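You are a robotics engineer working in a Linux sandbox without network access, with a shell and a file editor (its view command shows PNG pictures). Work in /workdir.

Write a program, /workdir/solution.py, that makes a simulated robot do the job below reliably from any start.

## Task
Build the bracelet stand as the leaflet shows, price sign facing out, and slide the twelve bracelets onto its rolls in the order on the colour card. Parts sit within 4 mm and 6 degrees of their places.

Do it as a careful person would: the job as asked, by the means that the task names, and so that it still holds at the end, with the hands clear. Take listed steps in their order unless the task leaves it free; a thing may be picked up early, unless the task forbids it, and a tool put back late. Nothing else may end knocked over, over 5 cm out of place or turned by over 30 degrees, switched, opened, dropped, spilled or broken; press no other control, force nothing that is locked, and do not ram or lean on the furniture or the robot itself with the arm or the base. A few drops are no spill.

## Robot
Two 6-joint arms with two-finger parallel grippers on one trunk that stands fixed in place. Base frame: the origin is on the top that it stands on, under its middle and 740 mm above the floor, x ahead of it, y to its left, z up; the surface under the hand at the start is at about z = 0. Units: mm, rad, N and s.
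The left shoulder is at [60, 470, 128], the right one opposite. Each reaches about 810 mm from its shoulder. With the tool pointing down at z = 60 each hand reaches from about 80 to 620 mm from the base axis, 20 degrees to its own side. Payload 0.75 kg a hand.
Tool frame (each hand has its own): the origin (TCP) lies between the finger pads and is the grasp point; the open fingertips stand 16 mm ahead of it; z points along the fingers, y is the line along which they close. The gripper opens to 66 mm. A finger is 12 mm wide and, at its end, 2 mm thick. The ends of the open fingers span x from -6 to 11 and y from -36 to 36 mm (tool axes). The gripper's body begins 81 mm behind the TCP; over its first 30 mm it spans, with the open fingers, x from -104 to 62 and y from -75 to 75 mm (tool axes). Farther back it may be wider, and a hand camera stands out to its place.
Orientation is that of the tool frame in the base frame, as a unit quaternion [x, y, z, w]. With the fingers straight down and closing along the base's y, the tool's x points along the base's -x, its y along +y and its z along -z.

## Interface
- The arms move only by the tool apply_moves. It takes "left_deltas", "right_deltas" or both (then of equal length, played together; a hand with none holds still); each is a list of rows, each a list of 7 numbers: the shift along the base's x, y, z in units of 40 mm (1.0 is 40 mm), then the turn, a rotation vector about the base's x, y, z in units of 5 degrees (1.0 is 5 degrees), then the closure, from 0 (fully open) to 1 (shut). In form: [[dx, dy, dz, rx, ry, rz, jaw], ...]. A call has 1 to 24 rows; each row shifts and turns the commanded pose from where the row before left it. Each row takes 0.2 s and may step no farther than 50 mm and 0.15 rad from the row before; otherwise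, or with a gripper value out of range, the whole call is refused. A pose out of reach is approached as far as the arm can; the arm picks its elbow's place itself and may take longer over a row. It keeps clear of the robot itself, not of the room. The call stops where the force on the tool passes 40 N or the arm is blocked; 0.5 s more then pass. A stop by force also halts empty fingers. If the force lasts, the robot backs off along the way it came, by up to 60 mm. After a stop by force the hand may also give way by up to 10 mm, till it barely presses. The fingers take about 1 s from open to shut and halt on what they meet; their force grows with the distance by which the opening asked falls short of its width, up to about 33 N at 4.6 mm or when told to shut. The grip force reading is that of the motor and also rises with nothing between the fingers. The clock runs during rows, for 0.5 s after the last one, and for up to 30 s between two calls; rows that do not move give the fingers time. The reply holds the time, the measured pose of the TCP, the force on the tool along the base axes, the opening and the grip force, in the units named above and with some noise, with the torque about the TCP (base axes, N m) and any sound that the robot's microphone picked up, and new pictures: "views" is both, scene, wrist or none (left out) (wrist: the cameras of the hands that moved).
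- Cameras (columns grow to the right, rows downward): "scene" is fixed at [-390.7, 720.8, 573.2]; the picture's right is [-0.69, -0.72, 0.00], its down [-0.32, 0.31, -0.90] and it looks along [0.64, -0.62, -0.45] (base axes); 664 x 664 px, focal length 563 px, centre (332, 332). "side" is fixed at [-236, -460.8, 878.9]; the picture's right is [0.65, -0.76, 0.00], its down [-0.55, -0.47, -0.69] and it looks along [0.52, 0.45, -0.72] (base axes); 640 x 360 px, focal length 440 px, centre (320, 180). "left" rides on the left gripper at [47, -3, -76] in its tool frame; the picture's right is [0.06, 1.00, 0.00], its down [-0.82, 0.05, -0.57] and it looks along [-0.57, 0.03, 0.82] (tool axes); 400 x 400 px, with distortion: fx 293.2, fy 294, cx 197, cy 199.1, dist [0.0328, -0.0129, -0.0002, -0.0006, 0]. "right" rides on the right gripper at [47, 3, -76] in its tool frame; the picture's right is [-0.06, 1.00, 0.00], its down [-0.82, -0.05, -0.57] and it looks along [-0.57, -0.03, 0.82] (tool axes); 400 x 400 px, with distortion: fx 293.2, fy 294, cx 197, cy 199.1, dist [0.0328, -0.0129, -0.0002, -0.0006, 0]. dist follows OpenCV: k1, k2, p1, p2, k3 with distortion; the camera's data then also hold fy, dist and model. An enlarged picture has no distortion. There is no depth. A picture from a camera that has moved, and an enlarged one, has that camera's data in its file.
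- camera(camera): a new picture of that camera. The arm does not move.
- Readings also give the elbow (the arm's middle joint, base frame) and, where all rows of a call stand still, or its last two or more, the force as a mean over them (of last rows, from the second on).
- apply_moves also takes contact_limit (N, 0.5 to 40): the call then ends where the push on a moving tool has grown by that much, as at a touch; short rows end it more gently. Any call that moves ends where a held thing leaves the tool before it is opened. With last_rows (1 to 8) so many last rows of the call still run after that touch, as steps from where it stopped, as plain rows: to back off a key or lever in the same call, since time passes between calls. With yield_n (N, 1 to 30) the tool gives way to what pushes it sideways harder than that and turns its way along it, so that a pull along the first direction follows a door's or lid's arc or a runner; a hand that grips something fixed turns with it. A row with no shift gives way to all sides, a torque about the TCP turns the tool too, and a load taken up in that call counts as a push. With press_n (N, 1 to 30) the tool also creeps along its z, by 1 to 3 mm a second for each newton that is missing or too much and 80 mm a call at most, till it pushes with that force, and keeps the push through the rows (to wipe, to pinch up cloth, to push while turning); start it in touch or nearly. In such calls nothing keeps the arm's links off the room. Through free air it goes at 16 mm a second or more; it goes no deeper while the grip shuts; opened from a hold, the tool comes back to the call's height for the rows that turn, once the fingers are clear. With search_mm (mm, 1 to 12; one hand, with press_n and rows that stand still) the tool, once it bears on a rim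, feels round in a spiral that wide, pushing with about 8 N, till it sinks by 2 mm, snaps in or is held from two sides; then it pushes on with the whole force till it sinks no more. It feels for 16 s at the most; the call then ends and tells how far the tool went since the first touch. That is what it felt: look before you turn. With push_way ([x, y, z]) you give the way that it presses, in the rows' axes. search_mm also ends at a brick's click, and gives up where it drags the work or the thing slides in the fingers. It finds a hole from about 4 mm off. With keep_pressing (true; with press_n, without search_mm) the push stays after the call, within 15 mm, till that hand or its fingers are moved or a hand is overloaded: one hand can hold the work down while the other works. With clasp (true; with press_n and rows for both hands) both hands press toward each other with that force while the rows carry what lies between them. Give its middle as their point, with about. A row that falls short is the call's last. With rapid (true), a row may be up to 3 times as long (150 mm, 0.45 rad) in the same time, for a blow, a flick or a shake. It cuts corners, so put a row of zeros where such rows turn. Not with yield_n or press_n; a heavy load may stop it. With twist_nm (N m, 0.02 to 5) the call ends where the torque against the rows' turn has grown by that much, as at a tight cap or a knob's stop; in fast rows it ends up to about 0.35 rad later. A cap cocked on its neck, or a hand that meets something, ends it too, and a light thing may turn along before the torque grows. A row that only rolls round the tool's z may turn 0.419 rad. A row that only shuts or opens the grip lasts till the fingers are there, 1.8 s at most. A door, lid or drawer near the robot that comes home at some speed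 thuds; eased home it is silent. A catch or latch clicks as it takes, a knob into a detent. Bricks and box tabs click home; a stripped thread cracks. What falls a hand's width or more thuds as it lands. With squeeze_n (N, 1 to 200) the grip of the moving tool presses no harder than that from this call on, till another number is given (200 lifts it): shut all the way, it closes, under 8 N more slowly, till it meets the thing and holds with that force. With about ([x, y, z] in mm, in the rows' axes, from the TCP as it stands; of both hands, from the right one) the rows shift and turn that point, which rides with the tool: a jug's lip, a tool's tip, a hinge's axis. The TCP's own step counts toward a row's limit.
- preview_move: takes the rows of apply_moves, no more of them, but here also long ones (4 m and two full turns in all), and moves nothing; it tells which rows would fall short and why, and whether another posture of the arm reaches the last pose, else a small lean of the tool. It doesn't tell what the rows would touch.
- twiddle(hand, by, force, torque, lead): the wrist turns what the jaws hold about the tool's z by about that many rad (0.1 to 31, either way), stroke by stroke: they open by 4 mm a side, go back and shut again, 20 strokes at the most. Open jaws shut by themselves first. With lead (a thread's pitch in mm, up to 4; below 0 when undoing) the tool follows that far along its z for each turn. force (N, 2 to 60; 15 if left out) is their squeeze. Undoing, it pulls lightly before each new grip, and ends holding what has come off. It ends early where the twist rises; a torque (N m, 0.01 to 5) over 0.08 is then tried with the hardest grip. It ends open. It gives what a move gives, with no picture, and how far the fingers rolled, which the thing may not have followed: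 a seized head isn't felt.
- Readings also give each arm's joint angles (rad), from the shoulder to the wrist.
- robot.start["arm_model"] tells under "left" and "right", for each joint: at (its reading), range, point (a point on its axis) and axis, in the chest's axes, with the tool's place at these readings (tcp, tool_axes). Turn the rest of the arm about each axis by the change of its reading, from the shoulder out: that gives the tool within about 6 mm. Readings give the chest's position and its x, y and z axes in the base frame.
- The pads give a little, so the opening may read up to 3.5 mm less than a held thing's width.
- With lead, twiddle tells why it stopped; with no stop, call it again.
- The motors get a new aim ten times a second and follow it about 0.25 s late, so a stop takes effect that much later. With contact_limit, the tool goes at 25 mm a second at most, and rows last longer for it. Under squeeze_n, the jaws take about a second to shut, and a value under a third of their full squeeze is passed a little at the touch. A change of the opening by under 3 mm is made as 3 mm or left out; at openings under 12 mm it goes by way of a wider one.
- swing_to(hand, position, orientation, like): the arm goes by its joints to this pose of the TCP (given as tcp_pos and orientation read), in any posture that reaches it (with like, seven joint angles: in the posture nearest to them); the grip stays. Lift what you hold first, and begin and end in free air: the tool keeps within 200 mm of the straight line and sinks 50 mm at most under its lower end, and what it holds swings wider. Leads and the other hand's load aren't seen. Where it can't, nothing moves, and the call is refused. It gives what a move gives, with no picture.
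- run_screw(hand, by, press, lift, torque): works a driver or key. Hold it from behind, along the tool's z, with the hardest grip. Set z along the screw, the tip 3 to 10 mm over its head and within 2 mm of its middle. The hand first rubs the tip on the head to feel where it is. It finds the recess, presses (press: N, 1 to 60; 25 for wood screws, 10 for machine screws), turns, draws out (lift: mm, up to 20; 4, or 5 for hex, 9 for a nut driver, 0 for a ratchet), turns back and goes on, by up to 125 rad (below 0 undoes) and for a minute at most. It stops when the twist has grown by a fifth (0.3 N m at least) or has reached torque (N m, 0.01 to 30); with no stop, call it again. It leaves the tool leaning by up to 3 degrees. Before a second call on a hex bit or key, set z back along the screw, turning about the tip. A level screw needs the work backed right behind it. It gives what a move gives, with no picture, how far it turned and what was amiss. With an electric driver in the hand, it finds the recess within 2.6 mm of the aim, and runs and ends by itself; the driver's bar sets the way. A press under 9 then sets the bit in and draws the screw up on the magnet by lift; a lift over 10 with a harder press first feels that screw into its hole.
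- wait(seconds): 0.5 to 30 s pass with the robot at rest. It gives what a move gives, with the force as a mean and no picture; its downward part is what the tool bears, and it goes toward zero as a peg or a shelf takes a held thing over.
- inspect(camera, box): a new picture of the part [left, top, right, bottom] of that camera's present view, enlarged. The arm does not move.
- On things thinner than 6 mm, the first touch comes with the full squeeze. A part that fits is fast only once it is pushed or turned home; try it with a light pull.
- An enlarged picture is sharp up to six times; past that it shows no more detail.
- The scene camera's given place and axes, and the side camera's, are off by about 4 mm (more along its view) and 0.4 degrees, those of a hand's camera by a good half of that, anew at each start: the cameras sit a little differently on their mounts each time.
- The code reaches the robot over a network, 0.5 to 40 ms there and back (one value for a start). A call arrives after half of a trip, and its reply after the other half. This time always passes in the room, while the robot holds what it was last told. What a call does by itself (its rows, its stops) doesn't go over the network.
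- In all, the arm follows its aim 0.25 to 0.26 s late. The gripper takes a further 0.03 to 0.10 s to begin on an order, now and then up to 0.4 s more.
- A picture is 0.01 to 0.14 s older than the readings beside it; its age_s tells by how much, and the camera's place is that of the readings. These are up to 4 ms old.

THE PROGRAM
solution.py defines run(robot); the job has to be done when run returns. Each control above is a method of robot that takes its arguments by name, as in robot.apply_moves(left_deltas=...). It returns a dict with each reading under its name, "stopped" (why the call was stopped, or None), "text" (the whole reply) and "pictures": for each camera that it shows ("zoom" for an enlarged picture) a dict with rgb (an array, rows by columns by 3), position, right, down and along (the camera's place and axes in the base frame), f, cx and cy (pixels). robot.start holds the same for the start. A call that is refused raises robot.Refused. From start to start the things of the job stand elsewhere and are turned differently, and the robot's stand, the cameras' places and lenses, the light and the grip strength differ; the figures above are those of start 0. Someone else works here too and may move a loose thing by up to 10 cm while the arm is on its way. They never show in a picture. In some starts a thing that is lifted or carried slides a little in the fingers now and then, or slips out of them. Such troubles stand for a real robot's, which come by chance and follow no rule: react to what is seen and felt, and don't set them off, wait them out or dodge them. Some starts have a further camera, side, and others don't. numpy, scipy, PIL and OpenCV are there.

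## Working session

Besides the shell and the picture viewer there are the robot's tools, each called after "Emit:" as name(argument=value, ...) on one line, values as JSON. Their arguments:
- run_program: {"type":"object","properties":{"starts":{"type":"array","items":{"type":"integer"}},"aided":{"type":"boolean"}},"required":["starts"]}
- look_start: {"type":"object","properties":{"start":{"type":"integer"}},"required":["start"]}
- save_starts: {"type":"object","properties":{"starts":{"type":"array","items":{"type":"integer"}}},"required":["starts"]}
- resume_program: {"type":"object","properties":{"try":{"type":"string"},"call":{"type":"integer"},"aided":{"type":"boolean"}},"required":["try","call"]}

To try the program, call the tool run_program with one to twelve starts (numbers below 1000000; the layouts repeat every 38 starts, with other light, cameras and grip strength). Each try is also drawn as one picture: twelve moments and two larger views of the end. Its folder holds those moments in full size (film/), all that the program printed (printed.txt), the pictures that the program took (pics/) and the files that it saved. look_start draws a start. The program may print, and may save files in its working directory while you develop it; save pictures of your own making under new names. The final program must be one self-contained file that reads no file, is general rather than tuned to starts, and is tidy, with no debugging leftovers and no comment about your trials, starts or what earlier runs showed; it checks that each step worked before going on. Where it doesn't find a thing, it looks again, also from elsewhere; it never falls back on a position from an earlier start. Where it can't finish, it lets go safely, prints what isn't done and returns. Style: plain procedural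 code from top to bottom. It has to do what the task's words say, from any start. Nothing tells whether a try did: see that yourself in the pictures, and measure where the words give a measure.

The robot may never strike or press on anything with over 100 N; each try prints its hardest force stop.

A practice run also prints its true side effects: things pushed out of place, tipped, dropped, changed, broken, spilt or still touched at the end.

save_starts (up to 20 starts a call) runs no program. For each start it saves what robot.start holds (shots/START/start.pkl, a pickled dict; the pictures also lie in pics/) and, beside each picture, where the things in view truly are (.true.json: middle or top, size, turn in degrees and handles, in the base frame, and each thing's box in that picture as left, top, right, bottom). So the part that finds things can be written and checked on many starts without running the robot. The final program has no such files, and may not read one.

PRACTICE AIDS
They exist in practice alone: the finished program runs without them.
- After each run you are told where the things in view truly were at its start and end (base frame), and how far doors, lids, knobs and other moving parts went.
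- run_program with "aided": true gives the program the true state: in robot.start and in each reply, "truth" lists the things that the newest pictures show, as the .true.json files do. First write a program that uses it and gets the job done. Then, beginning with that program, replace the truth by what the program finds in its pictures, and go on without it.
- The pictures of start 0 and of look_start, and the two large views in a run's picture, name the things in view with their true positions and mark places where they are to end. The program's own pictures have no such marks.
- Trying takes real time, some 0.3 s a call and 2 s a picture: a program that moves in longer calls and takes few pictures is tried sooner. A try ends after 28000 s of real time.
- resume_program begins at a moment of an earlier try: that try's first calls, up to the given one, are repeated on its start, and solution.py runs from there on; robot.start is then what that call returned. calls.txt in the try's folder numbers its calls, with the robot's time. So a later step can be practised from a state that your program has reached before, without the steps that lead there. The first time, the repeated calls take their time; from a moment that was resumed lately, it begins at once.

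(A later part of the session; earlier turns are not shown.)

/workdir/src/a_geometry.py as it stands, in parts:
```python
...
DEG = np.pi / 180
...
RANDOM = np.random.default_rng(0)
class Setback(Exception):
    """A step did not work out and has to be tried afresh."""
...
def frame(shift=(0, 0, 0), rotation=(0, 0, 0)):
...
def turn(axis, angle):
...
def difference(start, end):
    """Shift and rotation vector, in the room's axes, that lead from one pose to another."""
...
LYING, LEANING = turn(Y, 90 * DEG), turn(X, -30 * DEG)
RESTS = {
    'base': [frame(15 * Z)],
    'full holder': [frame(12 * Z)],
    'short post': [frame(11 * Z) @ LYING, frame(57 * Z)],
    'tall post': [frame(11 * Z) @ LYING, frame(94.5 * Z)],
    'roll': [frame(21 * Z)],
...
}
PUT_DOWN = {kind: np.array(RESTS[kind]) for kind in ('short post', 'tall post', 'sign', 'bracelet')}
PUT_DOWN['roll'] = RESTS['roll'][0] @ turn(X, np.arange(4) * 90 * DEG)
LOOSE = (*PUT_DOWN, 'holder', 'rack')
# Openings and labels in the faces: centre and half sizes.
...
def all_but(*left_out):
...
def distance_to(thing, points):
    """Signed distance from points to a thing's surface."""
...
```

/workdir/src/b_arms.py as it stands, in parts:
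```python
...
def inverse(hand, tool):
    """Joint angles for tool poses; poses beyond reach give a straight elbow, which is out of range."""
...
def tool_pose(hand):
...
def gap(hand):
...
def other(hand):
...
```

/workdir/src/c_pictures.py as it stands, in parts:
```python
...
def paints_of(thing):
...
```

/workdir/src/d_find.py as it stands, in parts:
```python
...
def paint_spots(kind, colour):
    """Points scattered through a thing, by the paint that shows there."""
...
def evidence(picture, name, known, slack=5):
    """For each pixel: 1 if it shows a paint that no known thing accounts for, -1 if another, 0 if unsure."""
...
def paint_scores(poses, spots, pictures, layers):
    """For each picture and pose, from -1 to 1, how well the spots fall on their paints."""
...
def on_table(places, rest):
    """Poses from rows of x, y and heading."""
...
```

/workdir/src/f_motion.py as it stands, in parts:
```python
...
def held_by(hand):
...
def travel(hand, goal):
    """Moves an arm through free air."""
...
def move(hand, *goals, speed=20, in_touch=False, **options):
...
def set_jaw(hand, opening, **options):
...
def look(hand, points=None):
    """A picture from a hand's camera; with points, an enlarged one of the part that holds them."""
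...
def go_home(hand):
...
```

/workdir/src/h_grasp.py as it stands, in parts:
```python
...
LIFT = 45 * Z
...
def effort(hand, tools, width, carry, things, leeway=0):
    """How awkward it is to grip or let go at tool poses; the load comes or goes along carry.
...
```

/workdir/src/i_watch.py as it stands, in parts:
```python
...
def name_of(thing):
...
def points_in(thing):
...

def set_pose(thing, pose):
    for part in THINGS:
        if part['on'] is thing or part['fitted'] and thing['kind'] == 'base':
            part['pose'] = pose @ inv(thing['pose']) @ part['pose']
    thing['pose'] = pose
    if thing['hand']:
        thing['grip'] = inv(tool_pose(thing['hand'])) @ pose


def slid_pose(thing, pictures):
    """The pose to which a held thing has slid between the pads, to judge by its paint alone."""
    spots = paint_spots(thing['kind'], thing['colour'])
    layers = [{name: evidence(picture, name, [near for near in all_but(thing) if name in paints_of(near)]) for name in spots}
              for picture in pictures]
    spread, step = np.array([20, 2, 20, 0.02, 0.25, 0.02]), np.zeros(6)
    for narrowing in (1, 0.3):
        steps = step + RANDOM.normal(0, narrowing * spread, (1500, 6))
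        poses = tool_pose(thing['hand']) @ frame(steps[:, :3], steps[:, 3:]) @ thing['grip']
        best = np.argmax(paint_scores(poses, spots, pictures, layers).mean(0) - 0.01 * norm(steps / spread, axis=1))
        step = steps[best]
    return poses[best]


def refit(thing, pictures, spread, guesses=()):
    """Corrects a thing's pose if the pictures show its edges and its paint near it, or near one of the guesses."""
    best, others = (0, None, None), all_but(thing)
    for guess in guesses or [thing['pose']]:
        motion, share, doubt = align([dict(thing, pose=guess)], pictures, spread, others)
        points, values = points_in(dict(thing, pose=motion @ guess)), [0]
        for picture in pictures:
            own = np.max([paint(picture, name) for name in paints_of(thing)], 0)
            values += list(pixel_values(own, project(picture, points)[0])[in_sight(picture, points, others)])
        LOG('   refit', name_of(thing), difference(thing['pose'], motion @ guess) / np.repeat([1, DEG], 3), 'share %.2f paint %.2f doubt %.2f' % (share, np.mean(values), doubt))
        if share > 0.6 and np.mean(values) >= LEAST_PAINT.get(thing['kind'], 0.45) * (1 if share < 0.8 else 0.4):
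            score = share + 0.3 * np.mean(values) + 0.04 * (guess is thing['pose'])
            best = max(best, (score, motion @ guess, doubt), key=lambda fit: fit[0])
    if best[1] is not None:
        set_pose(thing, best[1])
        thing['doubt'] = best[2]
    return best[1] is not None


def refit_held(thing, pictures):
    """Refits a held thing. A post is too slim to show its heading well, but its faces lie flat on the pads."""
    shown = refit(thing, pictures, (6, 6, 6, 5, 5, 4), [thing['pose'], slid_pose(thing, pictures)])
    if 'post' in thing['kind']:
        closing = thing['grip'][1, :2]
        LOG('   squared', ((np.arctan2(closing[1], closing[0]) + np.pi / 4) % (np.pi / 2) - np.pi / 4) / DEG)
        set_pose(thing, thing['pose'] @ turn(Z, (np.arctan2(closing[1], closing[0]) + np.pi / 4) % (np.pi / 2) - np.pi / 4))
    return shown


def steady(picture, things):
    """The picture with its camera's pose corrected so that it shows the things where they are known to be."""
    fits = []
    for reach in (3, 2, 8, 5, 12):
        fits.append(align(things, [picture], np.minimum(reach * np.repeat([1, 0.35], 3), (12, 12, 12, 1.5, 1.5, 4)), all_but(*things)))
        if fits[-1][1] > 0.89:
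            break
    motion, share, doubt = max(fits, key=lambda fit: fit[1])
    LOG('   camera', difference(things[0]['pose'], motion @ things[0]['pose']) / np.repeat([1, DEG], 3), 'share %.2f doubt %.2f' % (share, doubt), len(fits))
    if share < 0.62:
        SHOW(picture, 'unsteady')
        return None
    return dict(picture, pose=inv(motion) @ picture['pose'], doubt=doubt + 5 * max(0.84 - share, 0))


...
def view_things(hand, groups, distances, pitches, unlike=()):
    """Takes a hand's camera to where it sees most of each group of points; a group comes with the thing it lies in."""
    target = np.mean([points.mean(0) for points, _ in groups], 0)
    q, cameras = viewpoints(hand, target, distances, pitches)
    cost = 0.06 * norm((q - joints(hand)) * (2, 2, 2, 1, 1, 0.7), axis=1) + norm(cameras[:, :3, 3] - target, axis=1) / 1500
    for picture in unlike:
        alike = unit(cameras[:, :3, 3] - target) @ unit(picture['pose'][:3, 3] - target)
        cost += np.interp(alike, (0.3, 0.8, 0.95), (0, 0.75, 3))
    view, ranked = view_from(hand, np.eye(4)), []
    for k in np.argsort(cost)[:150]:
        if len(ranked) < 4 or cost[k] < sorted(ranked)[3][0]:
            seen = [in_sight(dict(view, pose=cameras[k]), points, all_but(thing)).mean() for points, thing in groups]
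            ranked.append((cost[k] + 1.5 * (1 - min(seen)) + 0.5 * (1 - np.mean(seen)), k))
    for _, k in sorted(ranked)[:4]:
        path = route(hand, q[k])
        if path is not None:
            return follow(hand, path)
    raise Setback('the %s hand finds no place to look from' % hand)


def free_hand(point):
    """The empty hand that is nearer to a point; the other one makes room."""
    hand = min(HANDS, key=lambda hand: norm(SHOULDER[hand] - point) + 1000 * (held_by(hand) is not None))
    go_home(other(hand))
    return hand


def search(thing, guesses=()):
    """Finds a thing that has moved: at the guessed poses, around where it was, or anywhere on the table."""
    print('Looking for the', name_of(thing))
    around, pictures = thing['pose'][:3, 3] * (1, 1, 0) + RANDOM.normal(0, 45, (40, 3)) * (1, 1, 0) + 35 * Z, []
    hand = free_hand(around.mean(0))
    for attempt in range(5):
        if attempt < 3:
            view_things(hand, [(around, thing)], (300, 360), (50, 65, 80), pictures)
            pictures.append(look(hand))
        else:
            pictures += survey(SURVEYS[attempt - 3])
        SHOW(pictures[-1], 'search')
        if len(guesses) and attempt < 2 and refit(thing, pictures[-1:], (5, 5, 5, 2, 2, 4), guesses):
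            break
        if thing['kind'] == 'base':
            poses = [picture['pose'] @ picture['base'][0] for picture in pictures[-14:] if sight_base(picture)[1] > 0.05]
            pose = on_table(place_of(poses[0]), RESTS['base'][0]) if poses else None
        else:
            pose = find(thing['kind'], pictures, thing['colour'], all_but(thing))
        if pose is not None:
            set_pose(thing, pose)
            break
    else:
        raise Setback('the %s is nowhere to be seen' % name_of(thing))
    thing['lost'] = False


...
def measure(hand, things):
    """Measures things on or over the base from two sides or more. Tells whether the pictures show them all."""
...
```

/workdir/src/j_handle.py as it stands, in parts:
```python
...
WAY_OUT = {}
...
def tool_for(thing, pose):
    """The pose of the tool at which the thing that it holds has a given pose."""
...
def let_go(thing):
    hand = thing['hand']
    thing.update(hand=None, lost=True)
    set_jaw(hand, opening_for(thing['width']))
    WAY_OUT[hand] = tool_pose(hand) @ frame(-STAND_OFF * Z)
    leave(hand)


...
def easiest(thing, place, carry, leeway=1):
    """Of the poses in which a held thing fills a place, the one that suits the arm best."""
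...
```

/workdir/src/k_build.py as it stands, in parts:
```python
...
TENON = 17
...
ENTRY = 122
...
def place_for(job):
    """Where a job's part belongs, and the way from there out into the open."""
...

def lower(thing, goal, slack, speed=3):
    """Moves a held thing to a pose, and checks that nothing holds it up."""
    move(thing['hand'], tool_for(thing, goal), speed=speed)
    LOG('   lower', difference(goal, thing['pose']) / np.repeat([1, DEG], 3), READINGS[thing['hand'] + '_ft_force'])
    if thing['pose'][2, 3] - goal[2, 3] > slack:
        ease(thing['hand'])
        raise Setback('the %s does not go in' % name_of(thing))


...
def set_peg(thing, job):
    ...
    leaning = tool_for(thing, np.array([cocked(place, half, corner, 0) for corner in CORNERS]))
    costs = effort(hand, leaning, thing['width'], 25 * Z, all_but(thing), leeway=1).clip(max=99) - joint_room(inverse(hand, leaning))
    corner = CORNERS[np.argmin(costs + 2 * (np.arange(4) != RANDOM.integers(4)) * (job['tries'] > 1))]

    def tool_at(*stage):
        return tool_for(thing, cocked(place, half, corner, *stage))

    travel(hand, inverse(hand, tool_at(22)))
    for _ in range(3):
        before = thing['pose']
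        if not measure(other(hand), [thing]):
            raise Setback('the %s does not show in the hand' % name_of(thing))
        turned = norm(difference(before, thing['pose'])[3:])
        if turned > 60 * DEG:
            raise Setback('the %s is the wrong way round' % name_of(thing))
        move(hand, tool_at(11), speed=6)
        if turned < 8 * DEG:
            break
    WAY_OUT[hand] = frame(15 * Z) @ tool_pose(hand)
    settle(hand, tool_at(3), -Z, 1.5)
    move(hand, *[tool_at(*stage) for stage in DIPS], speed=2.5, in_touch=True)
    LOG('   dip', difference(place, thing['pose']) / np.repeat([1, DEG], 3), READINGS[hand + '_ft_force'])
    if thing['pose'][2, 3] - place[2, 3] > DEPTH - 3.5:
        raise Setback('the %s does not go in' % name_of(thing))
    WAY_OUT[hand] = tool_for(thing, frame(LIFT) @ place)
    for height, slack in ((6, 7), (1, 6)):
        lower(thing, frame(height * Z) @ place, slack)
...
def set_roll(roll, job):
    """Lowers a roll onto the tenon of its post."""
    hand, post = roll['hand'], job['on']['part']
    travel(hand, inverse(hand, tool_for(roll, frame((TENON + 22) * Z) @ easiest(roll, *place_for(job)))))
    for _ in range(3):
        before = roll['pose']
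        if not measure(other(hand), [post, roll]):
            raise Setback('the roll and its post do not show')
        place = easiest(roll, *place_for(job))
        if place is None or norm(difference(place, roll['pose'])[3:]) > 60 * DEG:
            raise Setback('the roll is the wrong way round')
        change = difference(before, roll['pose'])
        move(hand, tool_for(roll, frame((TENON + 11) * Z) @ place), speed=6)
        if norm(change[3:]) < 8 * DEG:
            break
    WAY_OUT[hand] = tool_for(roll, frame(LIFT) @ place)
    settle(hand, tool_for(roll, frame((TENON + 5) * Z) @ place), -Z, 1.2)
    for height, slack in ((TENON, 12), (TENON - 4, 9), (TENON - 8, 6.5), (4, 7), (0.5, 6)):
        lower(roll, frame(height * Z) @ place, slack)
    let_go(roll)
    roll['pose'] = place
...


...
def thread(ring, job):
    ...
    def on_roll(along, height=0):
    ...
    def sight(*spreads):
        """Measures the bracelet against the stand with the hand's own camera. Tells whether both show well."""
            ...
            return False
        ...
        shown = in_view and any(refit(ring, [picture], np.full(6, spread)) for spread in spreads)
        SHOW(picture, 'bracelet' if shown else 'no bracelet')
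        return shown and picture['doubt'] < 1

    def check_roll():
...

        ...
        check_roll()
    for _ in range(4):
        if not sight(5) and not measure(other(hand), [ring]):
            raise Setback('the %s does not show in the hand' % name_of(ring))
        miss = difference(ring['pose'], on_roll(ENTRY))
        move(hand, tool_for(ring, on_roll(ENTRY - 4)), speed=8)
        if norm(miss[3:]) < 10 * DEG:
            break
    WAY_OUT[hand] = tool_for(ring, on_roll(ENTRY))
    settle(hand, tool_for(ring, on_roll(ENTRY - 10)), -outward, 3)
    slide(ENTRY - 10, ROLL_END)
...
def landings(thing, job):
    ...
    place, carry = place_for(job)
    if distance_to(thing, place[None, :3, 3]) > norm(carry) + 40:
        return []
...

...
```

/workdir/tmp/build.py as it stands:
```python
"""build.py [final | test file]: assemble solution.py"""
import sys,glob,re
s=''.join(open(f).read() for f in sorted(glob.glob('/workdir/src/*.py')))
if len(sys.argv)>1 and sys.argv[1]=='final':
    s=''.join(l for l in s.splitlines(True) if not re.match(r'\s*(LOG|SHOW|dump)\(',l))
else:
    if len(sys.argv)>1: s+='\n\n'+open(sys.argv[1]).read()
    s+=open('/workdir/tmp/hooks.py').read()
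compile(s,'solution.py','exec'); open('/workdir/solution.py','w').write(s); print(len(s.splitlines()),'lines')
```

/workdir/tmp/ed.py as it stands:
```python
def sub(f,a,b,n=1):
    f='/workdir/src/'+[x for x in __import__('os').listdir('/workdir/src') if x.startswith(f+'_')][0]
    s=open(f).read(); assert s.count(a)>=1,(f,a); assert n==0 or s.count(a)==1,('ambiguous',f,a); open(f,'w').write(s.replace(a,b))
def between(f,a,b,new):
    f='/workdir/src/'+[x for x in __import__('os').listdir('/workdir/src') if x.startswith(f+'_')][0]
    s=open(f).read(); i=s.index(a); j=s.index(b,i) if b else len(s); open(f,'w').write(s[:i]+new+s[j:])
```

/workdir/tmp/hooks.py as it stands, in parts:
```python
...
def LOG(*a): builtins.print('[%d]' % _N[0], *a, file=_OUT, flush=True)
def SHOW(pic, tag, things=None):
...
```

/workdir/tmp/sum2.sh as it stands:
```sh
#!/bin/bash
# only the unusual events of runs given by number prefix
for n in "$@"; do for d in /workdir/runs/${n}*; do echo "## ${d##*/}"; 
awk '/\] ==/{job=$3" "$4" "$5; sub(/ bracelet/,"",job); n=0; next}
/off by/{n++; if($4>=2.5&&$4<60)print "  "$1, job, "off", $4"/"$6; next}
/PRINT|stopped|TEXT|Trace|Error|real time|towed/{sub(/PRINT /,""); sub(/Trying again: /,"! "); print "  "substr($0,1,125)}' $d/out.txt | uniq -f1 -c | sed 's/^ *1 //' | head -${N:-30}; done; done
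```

View /workdir/tmp/o.png

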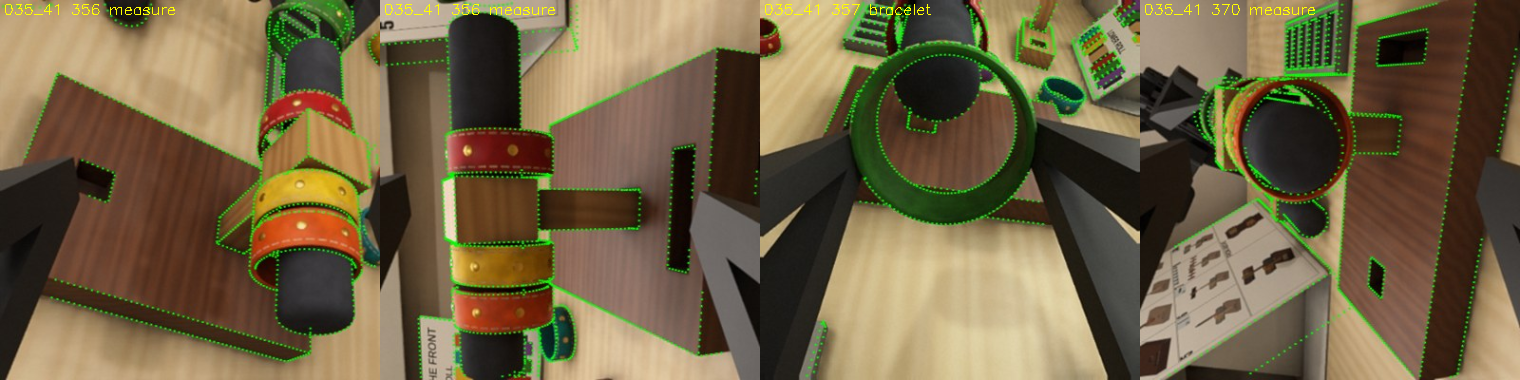

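```bash
cd /workdir/tmp; cat > p42.py <<'E'
from ed import *
between('i', "def slid_pose(thing, pictures):", "def refit(", '''def painted_pose(thing, pictures, axes, spread):
    """The pose at which a thing covers its paint best; it may be off by a spread along and about some axes."""
    spots = paint_spots(thing['kind'], thing['colour'])
    layers = [{name: evidence(picture, name, [near for near in all_but(thing) if name in paints_of(near)]) for name in spots}
              for picture in pictures]
    spread, step = np.array(spread), np.zeros(6)
    for narrowing in (1, 0.3):
        steps = step + RANDOM.normal(0, narrowing * spread, (1500, 6))
        poses = axes @ frame(steps[:, :3], steps[:, 3:]) @ inv(axes) @ thing['pose']
        best = np.argmax(paint_scores(poses, spots, pictures, layers).mean(0) - 0.01 * norm(steps / spread, axis=1))
        step = steps[best]
    return poses[best]


''')
between('i', "def refit_held(", "def steady(", '''def refit_held(thing, pictures):
    """Refits a thing that may have slid between the pads. A post is too slim to show its heading, but lies flat on them."""
    slid = painted_pose(thing, pictures, tool_pose(thing['hand']), (20, 2, 20, 0.02, 0.25, 0.02))
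    shown = refit(thing, pictures, (6, 6, 6, 5, 5, 4), [thing['pose'], slid])
    if 'post' in thing['kind']:
        closing = np.arctan2(thing['grip'][1, 1], thing['grip'][1, 0])
        set_pose(thing, thing['pose'] @ turn(Z, (closing + np.pi / 4) % (np.pi / 2) - np.pi / 4))
    return shown


''')
sub('i', '''def search(thing, guesses=()):''', '''def examine(thing):
    """Refits, from two sides, a thing that may have come to rest askew or end for end."""
    hand, pictures = free_hand(thing['pose'][:3, 3]), []
    for pitches in ((35, 50), (55, 70)):
        view_things(hand, [(points_in(thing), thing)], (230, 290), pitches, pictures)
        pictures.append(look(hand))
    guesses = [thing['pose'], painted_pose(thing, pictures, frame(thing['pose'][:3, 3]), (12, 12, 12, 0.25, 0.25, 0.1))]
    ends = turn(X, np.array([0, np.pi] if 'post' in thing['kind'] else [0]))
    refit(thing, pictures[-1:], (4, 4, 4, 4, 4, 4), [guess @ end for guess in guesses for end in ends])
    SHOW(pictures[0], 'examine')
    SHOW(pictures[1], 'examine')


def search(thing, guesses=()):''')
sub('i', """            set_pose(thing, pose)
            break
""", """            set_pose(thing, pose)
            if thing['kind'] in PUT_DOWN:
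                examine(thing)
            break
""")
sub('i', """    go_home(other(hand))
    return hand
""", """    go_home(other(hand))
    if not held_by(hand):
        set_jaw(hand, 66)
    return hand
""") if False else None
sub('i', """    target = np.mean([points.mean(0) for points, _ in groups], 0)
""", """    if not held_by(hand) and gap(hand) < 30:
        set_jaw(hand, 66)
    target = np.mean([points.mean(0) for points, _ in groups], 0)
""")
sub('a', "'short post': [frame(11 * Z) @ LYING, frame(57 * Z)],", "'short post': [frame(11 * Z) @ LYING, frame(57 * Z)],")
sub('a', """PUT_DOWN = {kind: np.array(RESTS[kind]) for kind in ('short post', 'tall post', 'sign', 'bracelet')}
PUT_DOWN['roll'] = RESTS['roll'][0] @ turn(X, np.arange(4) * 90 * DEG)
""", """PUT_DOWN = {'sign': np.array(RESTS['sign']), 'bracelet': np.array(RESTS['bracelet']),
            'roll': RESTS['roll'][0] @ turn(X, np.arange(4) * 90 * DEG),
            'short post': RESTS['short post'][0][None], 'tall post': RESTS['tall post'][0][None]}
""")
sub('k', '''def lower(thing, goal''', '''def check_hold(thing, before, place, carry):
    """Starts afresh if a thing is found to have turned far in the hand, or so that the hand has no room at its place."""
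    cost = effort(thing['hand'], tool_for(thing, place[None]), thing['width'], carry, all_but(thing), leeway=2)
    if norm(difference(before, thing['pose'])[3:]) > 8 * DEG or cost[0] == np.inf:
        LOG('   slid in hand', difference(before, thing['pose']) / np.repeat([1, DEG], 3), cost)
        raise Setback('the %s has slid in the hand' % name_of(thing))


def lower(thing, goal''')
between('k', """    for _ in range(3):
        before = thing['pose']
        if not measure(other(hand), [thing]):""", "    WAY_OUT[hand] = frame(15 * Z)", """    before = thing['pose']
    if not measure(other(hand), [thing]):
        raise Setback('the %s does not show in the hand' % name_of(thing))
    check_hold(thing, before, place, LIFT)
    move(hand, tool_at(11), speed=6)
""")
between('k', """    travel(hand, inverse(hand, tool_for(roll, frame((TENON + 22)""", "    WAY_OUT[hand] = tool_for(roll, frame(LIFT) @ place)", """    way_round = inv(place_for(job)[0]) @ easiest(roll, *place_for(job))
    travel(hand, inverse(hand, tool_for(roll, frame((TENON + 22) * Z) @ place_for(job)[0] @ way_round)))
    before = roll['pose']
    if not measure(other(hand), [post, roll]):
        raise Setback('the roll and its post do not show')
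    place = place_for(job)[0] @ way_round
    check_hold(roll, before, place, LIFT)
    move(hand, tool_for(roll, frame((TENON + 11) * Z) @ place), speed=6)
""")
between('k', """    for _ in range(4):
        if not sight(5)""", "    WAY_OUT[hand] = tool_for(ring, on_roll(ENTRY))\n    settle", """    if not sight(5) and not measure(other(hand), [ring]):
        raise Setback('the %s does not show in the hand' % name_of(ring))
    check_hold(ring, on_roll(ENTRY), place, carry)
    move(hand, tool_for(ring, on_roll(ENTRY - 4)), speed=8)
""")
sub('k', """        SHOW(picture, 'bracelet' if shown else 'no bracelet')
""", """        SHOW(picture, 'bracelet' if shown else 'no bracelet')
        check_hold(ring, on_roll(ENTRY), place, carry)
""")
E
python3 p42.py; grep -h "refit.*bracelet" -A1 ../runs/03[34]*/out.txt | grep -B1 "view.*bracelet" | grep refit | sed 's/.*\[\(.*\)\] share.*/\1/' | awk '{a=sqrt($4*$4+$5*$5+$6*$6); n++; if(a>4)c4++; if(a>6)c6++; if(a>8)c8++; if(a>12)c12++}END{print n,c4,c6,c8,c12}'; grep -h "refit.*\(post\|sign\|roll\)" ../runs/03[34]*/out.txt | sed 's/.*\[\(.*\)\] share \(.*\) paint.*/\1 \2/' | awk '$7>0.7{a=sqrt($4*$4+$5*$5+$6*$6); n++; if(a>4)c4++; if(a>6)c6++; if(a>8)c8++; if(a>12)c12++}END{print n,c4,c6,c8,c12}'
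```

```text
510 4 1 1 
659 10 5 3 2
```

```bash
cd /workdir; rm -f runs/0[012]*/aligns.pkl; python3 tmp/build.py tmp/e20.py
```

```text
2128 lines
```

Emit:
run_program(starts=[41,44,48,50,53,57], aided=true)

```text
start 41: the program ran to its end; ended at 2175 s after 964 calls; force stops 0; side effects: none; picture: runs/036_start41/film.png
truly, at the start (base frame, mm): weighted stand base middle [395.0, 100.0, 15.0], turned -90.0 degrees; short oak post middle [523.0, 347.0, 57.0], turned -101.0 degrees; velvet roll middle [394.0, -233.0, 21.0], turned -90.0 degrees; studded bracelet middle [535.0, 230.0, 10.0], turned -26.0 degrees; studded bracelet middle [182.0, 366.0, 10.0], turned -25.0 degrees; studded bracelet middle [384.0, 475.0, 10.0], turned 30.0 degrees; studded bracelet middle [336.0, -10.0, 10.0], turned 178.0 degrees; studded bracelet middle [315.0, -282.0, 10.0], turned 81.0 degrees; studded bracelet middle [95.0, -113.0, 10.0], turned -16.0 degrees; tall oak post middle [536.0, 410.0, 95.0], turned -101.0 degrees; velvet roll middle [472.0, -171.0, 21.0], turned -91.0 degrees; studded bracelet middle [169.0, 224.0, 10.0], turned 16.0 degrees; studded bracelet middle [426.0, 268.0, 10.0], turned 173.0 degrees; studded bracelet middle [299.0, 543.0, 10.0], turned 168.0 degrees; studded bracelet middle [141.0, -285.0, 10.0], turned -125.0 degrees; studded bracelet middle [194.0, 26.0, 10.0], turned -7.0 degrees
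truly, at the end (base frame, mm): weighted stand base middle [395.0, 100.0, 15.0], turned -90.0 degrees; short oak post middle [360.0, 100.0, 61.0], turned 180.0 degrees; velvet roll middle [360.0, 100.0, 116.0], turned -90.0 degrees; studded bracelet middle [460.0, 50.0, 184.0], turned -91.0 degrees; studded bracelet middle [360.0, 150.0, 109.0], turned 90.0 degrees; studded bracelet middle [360.0, 127.0, 109.0], turned 91.0 degrees; studded bracelet middle [360.0, 72.0, 109.0], turned -91.0 degrees; studded bracelet middle [360.0, 51.0, 109.0], turned -91.0 degrees; studded bracelet middle [359.0, 29.0, 109.0], turned -90.0 degrees; tall oak post middle [460.0, 100.0, 99.0], turned 0.0 degrees; velvet roll middle [460.0, 100.0, 191.0], turned -90.0 degrees; studded bracelet middle [460.0, 173.0, 184.0], turned 88.0 degrees; studded bracelet middle [460.0, 149.0, 184.0], turned 90.0 degrees; studded bracelet middle [460.0, 128.0, 184.0], turned 90.0 degrees; studded bracelet middle [460.0, 72.0, 184.0], turned -90.0 degrees; studded bracelet middle [360.0, 172.0, 109.0], turned 89.0 degrees

start 44: the program ran to its end; ended at 1098 s after 440 calls; force stops 0; side effects: none; picture: runs/036_start44/film.png
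truly, at the start (base frame, mm): weighted stand base middle [395.0, 0.0, 15.0], turned -90.0 degrees; short oak post middle [474.0, 131.0, 57.0], turned -81.0 degrees; velvet roll middle [385.0, -204.0, 21.0], turned -92.0 degrees; studded bracelet middle [367.0, 455.0, 10.0], turned -97.0 degrees; studded bracelet middle [305.0, 120.0, 10.0], turned 44.0 degrees; studded bracelet middle [176.0, 361.0, 10.0], turned -137.0 degrees; studded bracelet middle [293.0, -237.0, 32.0], turned -90.0 degrees; studded bracelet middle [133.0, -292.0, 10.0], turned -110.0 degrees; studded bracelet middle [293.0, -207.0, 32.0], turned -90.0 degrees; tall oak post middle [464.0, 195.0, 95.0], turned -81.0 degrees; velvet roll middle [456.0, -267.0, 21.0], turned 84.0 degrees; studded bracelet middle [599.0, 330.0, 10.0], turned 110.0 degrees; studded bracelet middle [490.0, 337.0, 10.0], turned -53.0 degrees; studded bracelet middle [194.0, 189.0, 10.0], turned 136.0 degrees; studded bracelet middle [317.0, -437.0, 10.0], turned -19.0 degrees; studded bracelet middle [216.0, -259.0, 10.0], turned -156.0 degrees
truly, at the end (base frame, mm): weighted stand base middle [395.0, 0.0, 15.0], turned -90.0 degrees; short oak post middle [360.0, 0.0, 61.0], turned 180.0 degrees; velvet roll middle [360.0, 0.0, 116.0], turned -91.0 degrees; studded bracelet middle [361.0, 71.0, 109.0], turned 89.0 degrees; studded bracelet middle [361.0, 50.0, 109.0], turned 88.0 degrees; studded bracelet middle [360.0, 27.0, 109.0], turned 89.0 degrees; studded bracelet middle [360.0, -29.0, 109.0], turned -91.0 degrees; studded bracelet middle [359.0, -51.0, 109.0], turned -90.0 degrees; studded bracelet middle [359.0, -71.0, 109.0], turned -90.0 degrees; tall oak post middle [518.0, 73.0, 11.0], turned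 -2.0 degrees; velvet roll middle [456.0, -267.0, 21.0], turned 84.0 degrees; studded bracelet middle [599.0, 330.0, 10.0], turned 110.0 degrees; studded bracelet middle [490.0, 337.0, 10.0], turned -53.0 degrees; studded bracelet middle [194.0, 189.0, 10.0], turned 136.0 degrees; studded bracelet middle [317.0, -437.0, 10.0], turned -19.0 degrees; studded bracelet middle [216.0, -259.0, 10.0], turned -156.0 degrees

start 48: the program ran to its end; ended at 294 s after 98 calls; force stops 0; side effects: none; picture: runs/036_start48/film.png
truly, at the start (base frame, mm): weighted stand base middle [335.0, 52.0, 15.0], turned -96.0 degrees; short oak post middle [473.0, 286.0, 57.0], turned -115.0 degrees; velvet roll middle [357.0, -140.0, 21.0], turned 92.0 degrees; studded bracelet middle [335.0, 455.0, 10.0], turned 137.0 degrees; studded bracelet middle [381.0, 178.0, 10.0], turned -112.0 degrees; studded bracelet middle [381.0, 373.0, 10.0], turned -177.0 degrees; studded bracelet middle [292.0, -387.0, 10.0], turned 84.0 degrees; studded bracelet middle [347.0, -283.0, 10.0], turned 170.0 degrees; studded bracelet middle [72.0, -161.0, 10.0], turned 107.0 degrees; tall oak post middle [500.0, 344.0, 95.0], turned -115.0 degrees; velvet roll middle [453.0, -228.0, 21.0], turned -92.0 degrees; studded bracelet middle [309.0, 192.0, 10.0], turned 59.0 degrees; studded bracelet middle [532.0, 98.0, 10.0], turned -17.0 degrees; studded bracelet middle [466.0, 191.0, 10.0], turned 78.0 degrees; studded bracelet middle [435.0, -87.0, 10.0], turned 93.0 degrees; studded bracelet middle [126.0, -68.0, 10.0], turned -132.0 degrees
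truly, at the end (base frame, mm): weighted stand base middle [335.0, 52.0, 15.0], turned -96.0 degrees; short oak post middle [430.0, 200.0, 11.0], turned 20.0 degrees; velvet roll middle [357.0, -140.0, 21.0], turned 92.0 degrees; studded bracelet middle [335.0, 455.0, 10.0], turned 137.0 degrees; studded bracelet middle [380.0, 178.0, 10.0], turned 32.0 degrees; studded bracelet middle [381.0, 373.0, 10.0], turned -177.0 degrees; studded bracelet middle [292.0, -387.0, 10.0], turned 84.0 degrees; studded bracelet middle [347.0, -283.0, 10.0], turned 170.0 degrees; studded bracelet middle [72.0, -161.0, 10.0], turned 107.0 degrees; tall oak post middle [500.0, 344.0, 95.0], turned -116.0 degrees; velvet roll middle [453.0, -228.0, 21.0], turned -92.0 degrees; studded bracelet middle [309.0, 192.0, 10.0], turned 59.0 degrees; studded bracelet middle [532.0, 98.0, 10.0], turned -17.0 degrees; studded bracelet middle [482.0, 184.0, 10.0], turned 116.0 degrees; studded bracelet middle [435.0, -87.0, 10.0], turned 93.0 degrees; studded bracelet middle [126.0, -68.0, 10.0], turned -132.0 degrees

start 50: the program ran to its end; ended at 407 s after 146 calls; force stops 0; side effects: none; picture: runs/036_start50/film.png
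truly, at the start (base frame, mm): weighted stand base middle [425.0, 16.0, 15.0], turned -93.0 degrees; short oak post middle [485.0, 147.0, 57.0], turned -60.0 degrees; velvet roll middle [404.0, -220.0, 21.0], turned -88.0 degrees; studded bracelet middle [198.0, 378.0, 10.0], turned -121.0 degrees; studded bracelet middle [176.0, 56.0, 10.0], turned -84.0 degrees; studded bracelet middle [524.0, 391.0, 10.0], turned 0.0 degrees; studded bracelet middle [129.0, -178.0, 10.0], turned -99.0 degrees; studded bracelet middle [130.0, -65.0, 10.0], turned 143.0 degrees; studded bracelet middle [349.0, -298.0, 28.0], turned 179.0 degrees; tall oak post middle [453.0, 202.0, 95.0], turned -60.0 degrees; velvet roll middle [481.0, -249.0, 21.0], turned -90.0 degrees; studded bracelet middle [395.0, 360.0, 10.0], turned 68.0 degrees; studded bracelet middle [151.0, 238.0, 10.0], turned -89.0 degrees; studded bracelet middle [298.0, 460.0, 10.0], turned 87.0 degrees; studded bracelet middle [197.0, -366.0, 10.0], turned 39.0 degrees; studded bracelet middle [290.0, -175.0, 32.0], turned -90.0 degrees
truly, at the end (base frame, mm): weighted stand base middle [400.0, -14.0, 15.0], turned -78.0 degrees; short oak post middle [533.0, 178.0, 24.0], turned -43.0 degrees; velvet roll middle [404.0, -220.0, 21.0], turned -88.0 degrees; studded bracelet middle [198.0, 378.0, 10.0], turned -121.0 degrees; studded bracelet middle [176.0, 56.0, 10.0], turned -84.0 degrees; studded bracelet middle [524.0, 391.0, 10.0], turned 0.0 degrees; studded bracelet middle [129.0, -178.0, 10.0], turned -99.0 degrees; studded bracelet middle [130.0, -65.0, 10.0], turned 143.0 degrees; studded bracelet middle [349.0, -298.0, 28.0], turned 179.0 degrees; tall oak post middle [453.0, 202.0, 95.0],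 turned -60.0 degrees; velvet roll middle [481.0, -249.0, 21.0], turned -90.0 degrees; studded bracelet middle [395.0, 360.0, 10.0], turned 68.0 degrees; studded bracelet middle [151.0, 238.0, 10.0], turned -89.0 degrees; studded bracelet middle [298.0, 460.0, 10.0], turned 87.0 degrees; studded bracelet middle [197.0, -366.0, 10.0], turned 39.0 degrees; studded bracelet middle [290.0, -175.0, 32.0], turned -90.0 degrees

start 53: the program ran to its end; ended at 538 s after 152 calls; force stops 0; side effects: none; picture: runs/036_start53/film.png
truly, at the start (base frame, mm): weighted stand base middle [395.0, 0.0, 15.0], turned -90.0 degrees; short oak post middle [430.0, 200.0, 57.0], turned -94.0 degrees; velvet roll middle [387.0, -280.0, 21.0], turned -85.0 degrees; studded bracelet middle [128.0, 134.0, 10.0], turned 129.0 degrees; studded bracelet middle [553.0, 243.0, 10.0], turned 129.0 degrees; studded bracelet middle [235.0, 70.0, 10.0], turned 58.0 degrees; studded bracelet middle [203.0, -80.0, 10.0], turned -93.0 degrees; studded bracelet middle [108.0, -299.0, 10.0], turned 130.0 degrees; studded bracelet middle [349.0, -123.0, 10.0], turned 121.0 degrees; tall oak post middle [435.0, 264.0, 95.0], turned -94.0 degrees; velvet roll middle [474.0, -251.0, 21.0], turned -91.0 degrees; studded bracelet middle [122.0, 239.0, 10.0], turned -33.0 degrees; studded bracelet middle [586.0, -2.0, 10.0], turned 169.0 degrees; studded bracelet middle [380.0, 471.0, 10.0], turned -166.0 degrees; studded bracelet middle [221.0, -425.0, 10.0], turned -46.0 degrees; studded bracelet middle [113.0, -182.0, 10.0], turned -30.0 degrees
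truly, at the end (base frame, mm): weighted stand base middle [395.0, 0.0, 15.0], turned -90.0 degrees; short oak post middle [385.0, 98.0, 11.0], turned -92.0 degrees; velvet roll middle [387.0, -280.0, 21.0], turned -85.0 degrees; studded bracelet middle [128.0, 134.0, 10.0], turned 129.0 degrees; studded bracelet middle [553.0, 243.0, 10.0], turned 129.0 degrees; studded bracelet middle [235.0, 70.0, 10.0], turned 58.0 degrees; studded bracelet middle [203.0, -80.0, 10.0], turned -93.0 degrees; studded bracelet middle [108.0, -299.0, 10.0], turned 130.0 degrees; studded bracelet middle [349.0, -123.0, 10.0], turned 121.0 degrees; tall oak post middle [434.0, 264.0, 95.0], turned -96.0 degrees; velvet roll middle [474.0, -251.0, 21.0], turned -91.0 degrees; studded bracelet middle [122.0, 239.0, 10.0], turned -33.0 degrees; studded bracelet middle [166.0, -5.0, 29.0], turned -77.0 degrees; studded bracelet middle [380.0, 471.0, 10.0], turned -166.0 degrees; studded bracelet middle [221.0, -425.0, 10.0], turned -46.0 degrees; studded bracelet middle [113.0, -182.0, 10.0], turned -30.0 degrees

start 57: the program ran to its end; ended at 1790 s after 822 calls; force stops 0; side effects: none; picture: runs/036_start57/film.png
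truly, at the start (base frame, mm): weighted stand base middle [395.0, 0.0, 15.0], turned -90.0 degrees; short oak post middle [462.0, 269.0, 57.0], turned -73.0 degrees; velvet roll middle [393.0, -232.0, 21.0], turned -80.0 degrees; studded bracelet middle [201.0, 365.0, 10.0], turned 94.0 degrees; studded bracelet middle [164.0, 126.0, 10.0], turned 159.0 degrees; studded bracelet middle [356.0, 239.0, 10.0], turned 178.0 degrees; studded bracelet middle [436.0, -420.0, 10.0], turned 82.0 degrees; studded bracelet middle [252.0, -424.0, 10.0], turned 123.0 degrees; studded bracelet middle [298.0, 107.0, 10.0], turned -154.0 degrees; tall oak post middle [443.0, 330.0, 95.0], turned -73.0 degrees; velvet roll middle [474.0, -263.0, 21.0], turned -90.0 degrees; studded bracelet middle [521.0, 260.0, 10.0], turned 20.0 degrees; studded bracelet middle [405.0, 147.0, 10.0], turned -49.0 degrees; studded bracelet middle [590.0, 69.0, 10.0], turned -94.0 degrees; studded bracelet middle [177.0, -327.0, 10.0], turned 0.0 degrees; studded bracelet middle [166.0, -156.0, 10.0], turned -19.0 degrees
truly, at the end (base frame, mm): weighted stand base middle [395.0, 0.0, 15.0], turned -90.0 degrees; short oak post middle [360.0, 0.0, 61.0], turned 180.0 degrees; velvet roll middle [360.0, 0.0, 116.0], turned 90.0 degrees; studded bracelet middle [360.0, 71.0, 109.0], turned 90.0 degrees; studded bracelet middle [360.0, 50.0, 109.0], turned 89.0 degrees; studded bracelet middle [360.0, 28.0, 109.0], turned 90.0 degrees; studded bracelet middle [359.0, -29.0, 109.0], turned -90.0 degrees; studded bracelet middle [359.0, -50.0, 109.0], turned -91.0 degrees; studded bracelet middle [359.0, -73.0, 109.0], turned -90.0 degrees; tall oak post middle [460.0, 0.0, 99.0], turned -90.0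 degrees; velvet roll middle [460.0, 0.0, 191.0], turned -90.0 degrees; studded bracelet middle [460.0, 71.0, 184.0], turned -91.0 degrees; studded bracelet middle [460.0, 50.0, 184.0], turned 90.0 degrees; studded bracelet middle [460.0, 29.0, 184.0], turned -90.0 degrees; studded bracelet middle [460.0, -27.0, 184.0], turned -91.0 degrees; studded bracelet middle [460.0, -50.0, 184.0], turned -90.0 degrees
```

```bash
cd /workdir; N=30 tmp/sum2.sh 036 | grep -v "has slipped\|stopped on its way\|real time" | cut -c1-110
```

```text
## 036_start41
  [61] Moving the orange bracelet to a handier spot.
  [242] DROP orange bracelet [191. 369.  68.]
  [246] Looking for the orange bracelet
  [300] DROP green bracelet [ 304. -242.   53.]
  [304] Looking for the green bracelet
  [428] DROP tall post [536. 409. 163.]
  [446] ! the tall post has slid in the hand
  [467] ! the tall post does not go in
  [470] Moving the tall post to a handier spot.
  [470] ! the tall post is out of reach
  [505] Moving the roll to a handier spot.
  [582] DROP green bracelet [318. 493.  98.]
  [586] Looking for the green bracelet
  [647] DROP yellow bracelet [ 264. -340.   92.]
  [651] Looking for the yellow bracelet
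  [702] ! the purple bracelet is not where it was
  [704] Looking for the purple bracelet
  [752] Moving the teal bracelet to a handier spot.
  [756] ! the fingers met something beside the teal bracelet
  [761] Moving the teal bracelet to a handier spot.
  [897] DROP sign [376. 379.  79.]
## 036_start44
      2   [85] ! the short post does not go in
  [180] DROP yellow bracelet [258. 401. 144.]
  [181] TEXT ['heard: thud']
  [184] Looking for the yellow bracelet
  [415] DROP tall post [474. 146. 153.]
  [419] Looking for the tall post
  [420] ! the left hand finds no place to look from
  [422] Looking for the tall post
  [422] ! the left hand finds no place to look from
  [424] Looking for the tall post
  [424] ! the left hand finds no place to look from
  [426] Looking for the tall post
  [426] ! the left hand finds no place to look from
  [428] Looking for the tall post
  [428] ! the left hand finds no place to look from
  [430] Looking for the tall post
  [430] ! the left hand finds no place to look from
  [432] Looking for the tall post
  [432] ! the left hand finds no place to look from
  [434] Looking for the tall post
  [434] ! the left hand finds no place to look from
  [436] Stopped: the tall post could not be fitted. Not done: tall post, roll, green bracelet, yellow bracelet
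## 036_start48
  [73] DROP short post [458. 260. 108.]
  [77] Looking for the short post
  [78] ! the left hand finds no place to look from
  [80] Looking for the short post
  [80] ! the left hand finds no place to look from
  [82] Looking for the short post
  [82] ! the left hand finds no place to look from
  [84] Looking for the short post
  [84] ! the left hand finds no place to look from
  [86] Looking for the short post
  [86] ! the left hand finds no place to look from
  [88] Looking for the short post
  [88] ! the left hand finds no place to look from
  [90] Looking for the short post
  [90] ! the left hand finds no place to look from
  [92] Looking for the short post
  [92] ! the left hand finds no place to look from
  [94] Stopped: the short post could not be fitted. Not done: short post, roll, yellow bracelet, red bracelet,
## 036_start50
  [71]    towed [399.6  -16.99 -78.98] [394.92 -11.8  -78.34] [7.6, 0.4, 1.0] 11.2
  [74] Looking for the base
  [88] DROP short post [483. 143. 100.]
  [92] Looking for the short post
  [102] ! the short post is not where it was
  [104] Looking for the short post
  [112] Moving the short post to a handier spot.
  [112] ! the short post is out of reach
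  [116] Moving the short post to a handier spot.
  [116] ! the short post is out of reach
  [120] Moving the short post to a handier spot.
  [120] ! the short post is out of reach
  [124] Moving the short post to a handier spot.
  [124] ! the short post is out of reach
  [128] Moving the short post to a handier spot.
  [128] ! the short post is out of reach
  [132] Moving the short post to a handier spot.
  [132] ! the short post is out of reach
  [136] Moving the short post to a handier spot.
  [136] ! the short post is out of reach
  [140] Moving the short post to a handier spot.
  [140] ! the short post is out of reach
  [142] Stopped: the short post could not be fitted. Not done: short post, roll, yellow bracelet, red bracelet
## 036_start53
  [62] Moving the purple bracelet to a handier spot.
  [97] DROP short post [423. 145. 111.]
  [101] Looking for the short post
  [102] ! the left hand finds no place to look from
  [104] Looking for the short post
  [104] ! the left hand finds no place to look from
  [106] Looking for the short post
  [106] ! the left hand finds no place to look from
  [108] Looking for the short post
  [108] ! the left hand finds no place to look from
  [110] Looking for the short post
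  [118] Moving the short post to a handier spot.
  [118] ! the short post is out of reach
  [122] Moving the short post to a handier spot.
  [122] ! the short post is out of reach
  [126] Moving the short post to a handier spot.
  [126] ! the short post is out of reach
  [130] Moving the short post to a handier spot.
  [130] ! the short post is out of reach
  [134] Moving the short post to a handier spot.
  [134] ! the short post is out of reach
  [138] Moving the short post to a handier spot.
  [138] ! the short post is out of reach
  [142] Moving the short post to a handier spot.
  [142] ! the short post is out of reach
  [146] Moving the short post to a handier spot.
  [146] ! the short post is out of reach
  [148] Stopped: the short post could not be fitted. Not done: short post, roll, yellow bracelet, red bracelet
## 036_start57
  [61] Moving the orange bracelet to a handier spot.
  [83] Moving the green bracelet to a handier spot.
  [189] DROP yellow bracelet [354. 255. 214.]
  [190] TEXT ['heard: thud']
  [193] Looking for the yellow bracelet
  [373] Moving the purple bracelet to a handier spot.
  [445] DROP tall post [479. 259. 154.]
  [465] ! the tall post does not go in
  [535] ! the green bracelet is not where it was
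  [537] Looking for the green bracelet
  [579] green -28 off 2.5/1.9
  [694] DROP red bracelet [483. 249. 107.]
  [698] Looking for the red bracelet
  [820] The stand is built.
```

```bash
cd /workdir/tmp; cat > p43.py <<'E'
from ed import *
sub('j', "                thing.update(hand=None, lost=True)\n\n\ndef best_plan", "                thing.update(hand=None, lost=True, pose=on_table(thing['pose'][:3, 3] * (1, 1, 0), RESTS[thing['kind']][0]))\n\n\ndef best_plan")
sub('k', "    if distance_to(thing, place[None, :3, 3]) > norm(carry) + 40:", "    if norm((thing['pose'] - place)[:2, 3]) > norm(carry) + 40:")
E
python3 p43.py; cd ..; awk '{c=$1; gsub(/[\[\]]/,"",c); if(c+0>=70&&c+0<=125)print}' runs/036_start44/out.txt | grep -v "view\|votes" | cut -c1-140;  tail -22 runs/036_start41/out.txt | grep PRINT
```

```text
[71]    camera [-0.46 -0.07  0.68  0.01 -0.28 -0.04] share 0.98 doubt 0.23 1
[74]    camera [ 0.03  0.35  1.46  0.16 -0.56 -0.63] share 0.96 doubt 0.38 2
[74]    refit short post [-0.1   1.62 -0.36  0.63  0.11 -0.61] share 0.94 paint 0.99 doubt 0.19
[74]    refit short post [-0.1   1.64 -0.37  0.62  0.11 -0.61] share 0.94 paint 0.96 doubt 0.19
[78]    settle [ 0.5 -2.6  2.3] [-0.3 -0.2 -0.2]
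[79]    settle [ 0.3  1.  -2. ] [0.3 0.3 0.1]
[80]    settle [0.7 1.2 0.9] [-0.2 -0.3  0.3]
[81]    settle [ 0.8 -0.8  1.9] [-0.  -0.  -0.1]
[82]    settle [-0.9 -0.2 -1.5] [ 0.1  0.2 -0.4]
[85]    dip [ 1.46 -5.06 20.19 -1.29 -0.55  0.07] [1.3, -1.7, 5.5]
[85] PRINT Trying again: the short post does not go in
[91]    camera [-0.5  -0.31  0.67 -0.15 -0.54 -0.28] share 0.90 doubt 0.27 1
[93]    camera [-0.26  0.07  0.56 -0.08 -0.73 -0.56] share 0.95 doubt 0.47 1
[93]    refit short post [ 1.5  -1.31  0.71  2.34  0.39 -1.01] share 0.94 paint 0.98 doubt 0.13
[93]    refit short post [ -4.59   7.04 -46.91   2.55   0.19  -1.07] share 0.55 paint 0.76 doubt 0.38
[97]    settle [ 1.4 -1.   0.5] [-0.1 -0.3 -0.1]
[98]    settle [-0.8  0.2 -1.8] [-0.1  0.1  0.1]
[101]    dip [-0.17 -4.01 18.08 -1.17 -0.84 -0.17] [2.8, -3.1, 2.5]
[101] PRINT Trying again: the short post does not go in
[108]    camera [ 0.37 -0.96  1.46 -0.37 -0.54 -0.49] share 0.92 doubt 0.32 1
[110]    camera [ 0.56 -0.05  0.63 -0.08 -0.61 -0.22] share 0.98 doubt 0.36 1
[110]    refit short post [-0.02  1.07 -0.49  5.55 -0.09 -0.84] share 0.90 paint 0.98 doubt 0.18
[110]    refit short post [ -2.59  -8.57 -17.    47.97  -0.68  -8.52] share 0.47 paint 0.96 doubt 0.30
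[114]    settle [-0.9 -0.9  1.3] [-0.2  0.2 -0.1]
[115]    settle [-0.1 -0.1 -0.1] [ 0.  -0.   0.1]
[118]    dip [ 0.23  0.17  8.62 -0.09  0.04 -0.05] [2.0, -1.0, -1.3]
[119]    lower [-0.43  0.38  0.51  0.03 -0.09 -0.14] [1.0, -1.6, 0.4]
[120]    lower [ 0.23  0.1  -0.53  0.03  0.08  0.22] [1.9, -0.5, -0.2]
[124]    camera [-0.09  1.04  1.79 -0.07 -0.08  0.3 ] share 0.96 doubt 0.21 1
[936] PRINT Trying again: the sign does not go in
[962] PRINT The stand is built.
```

```bash
cd /workdir; python3 tmp/build.py
```

```text
2112 lines
```

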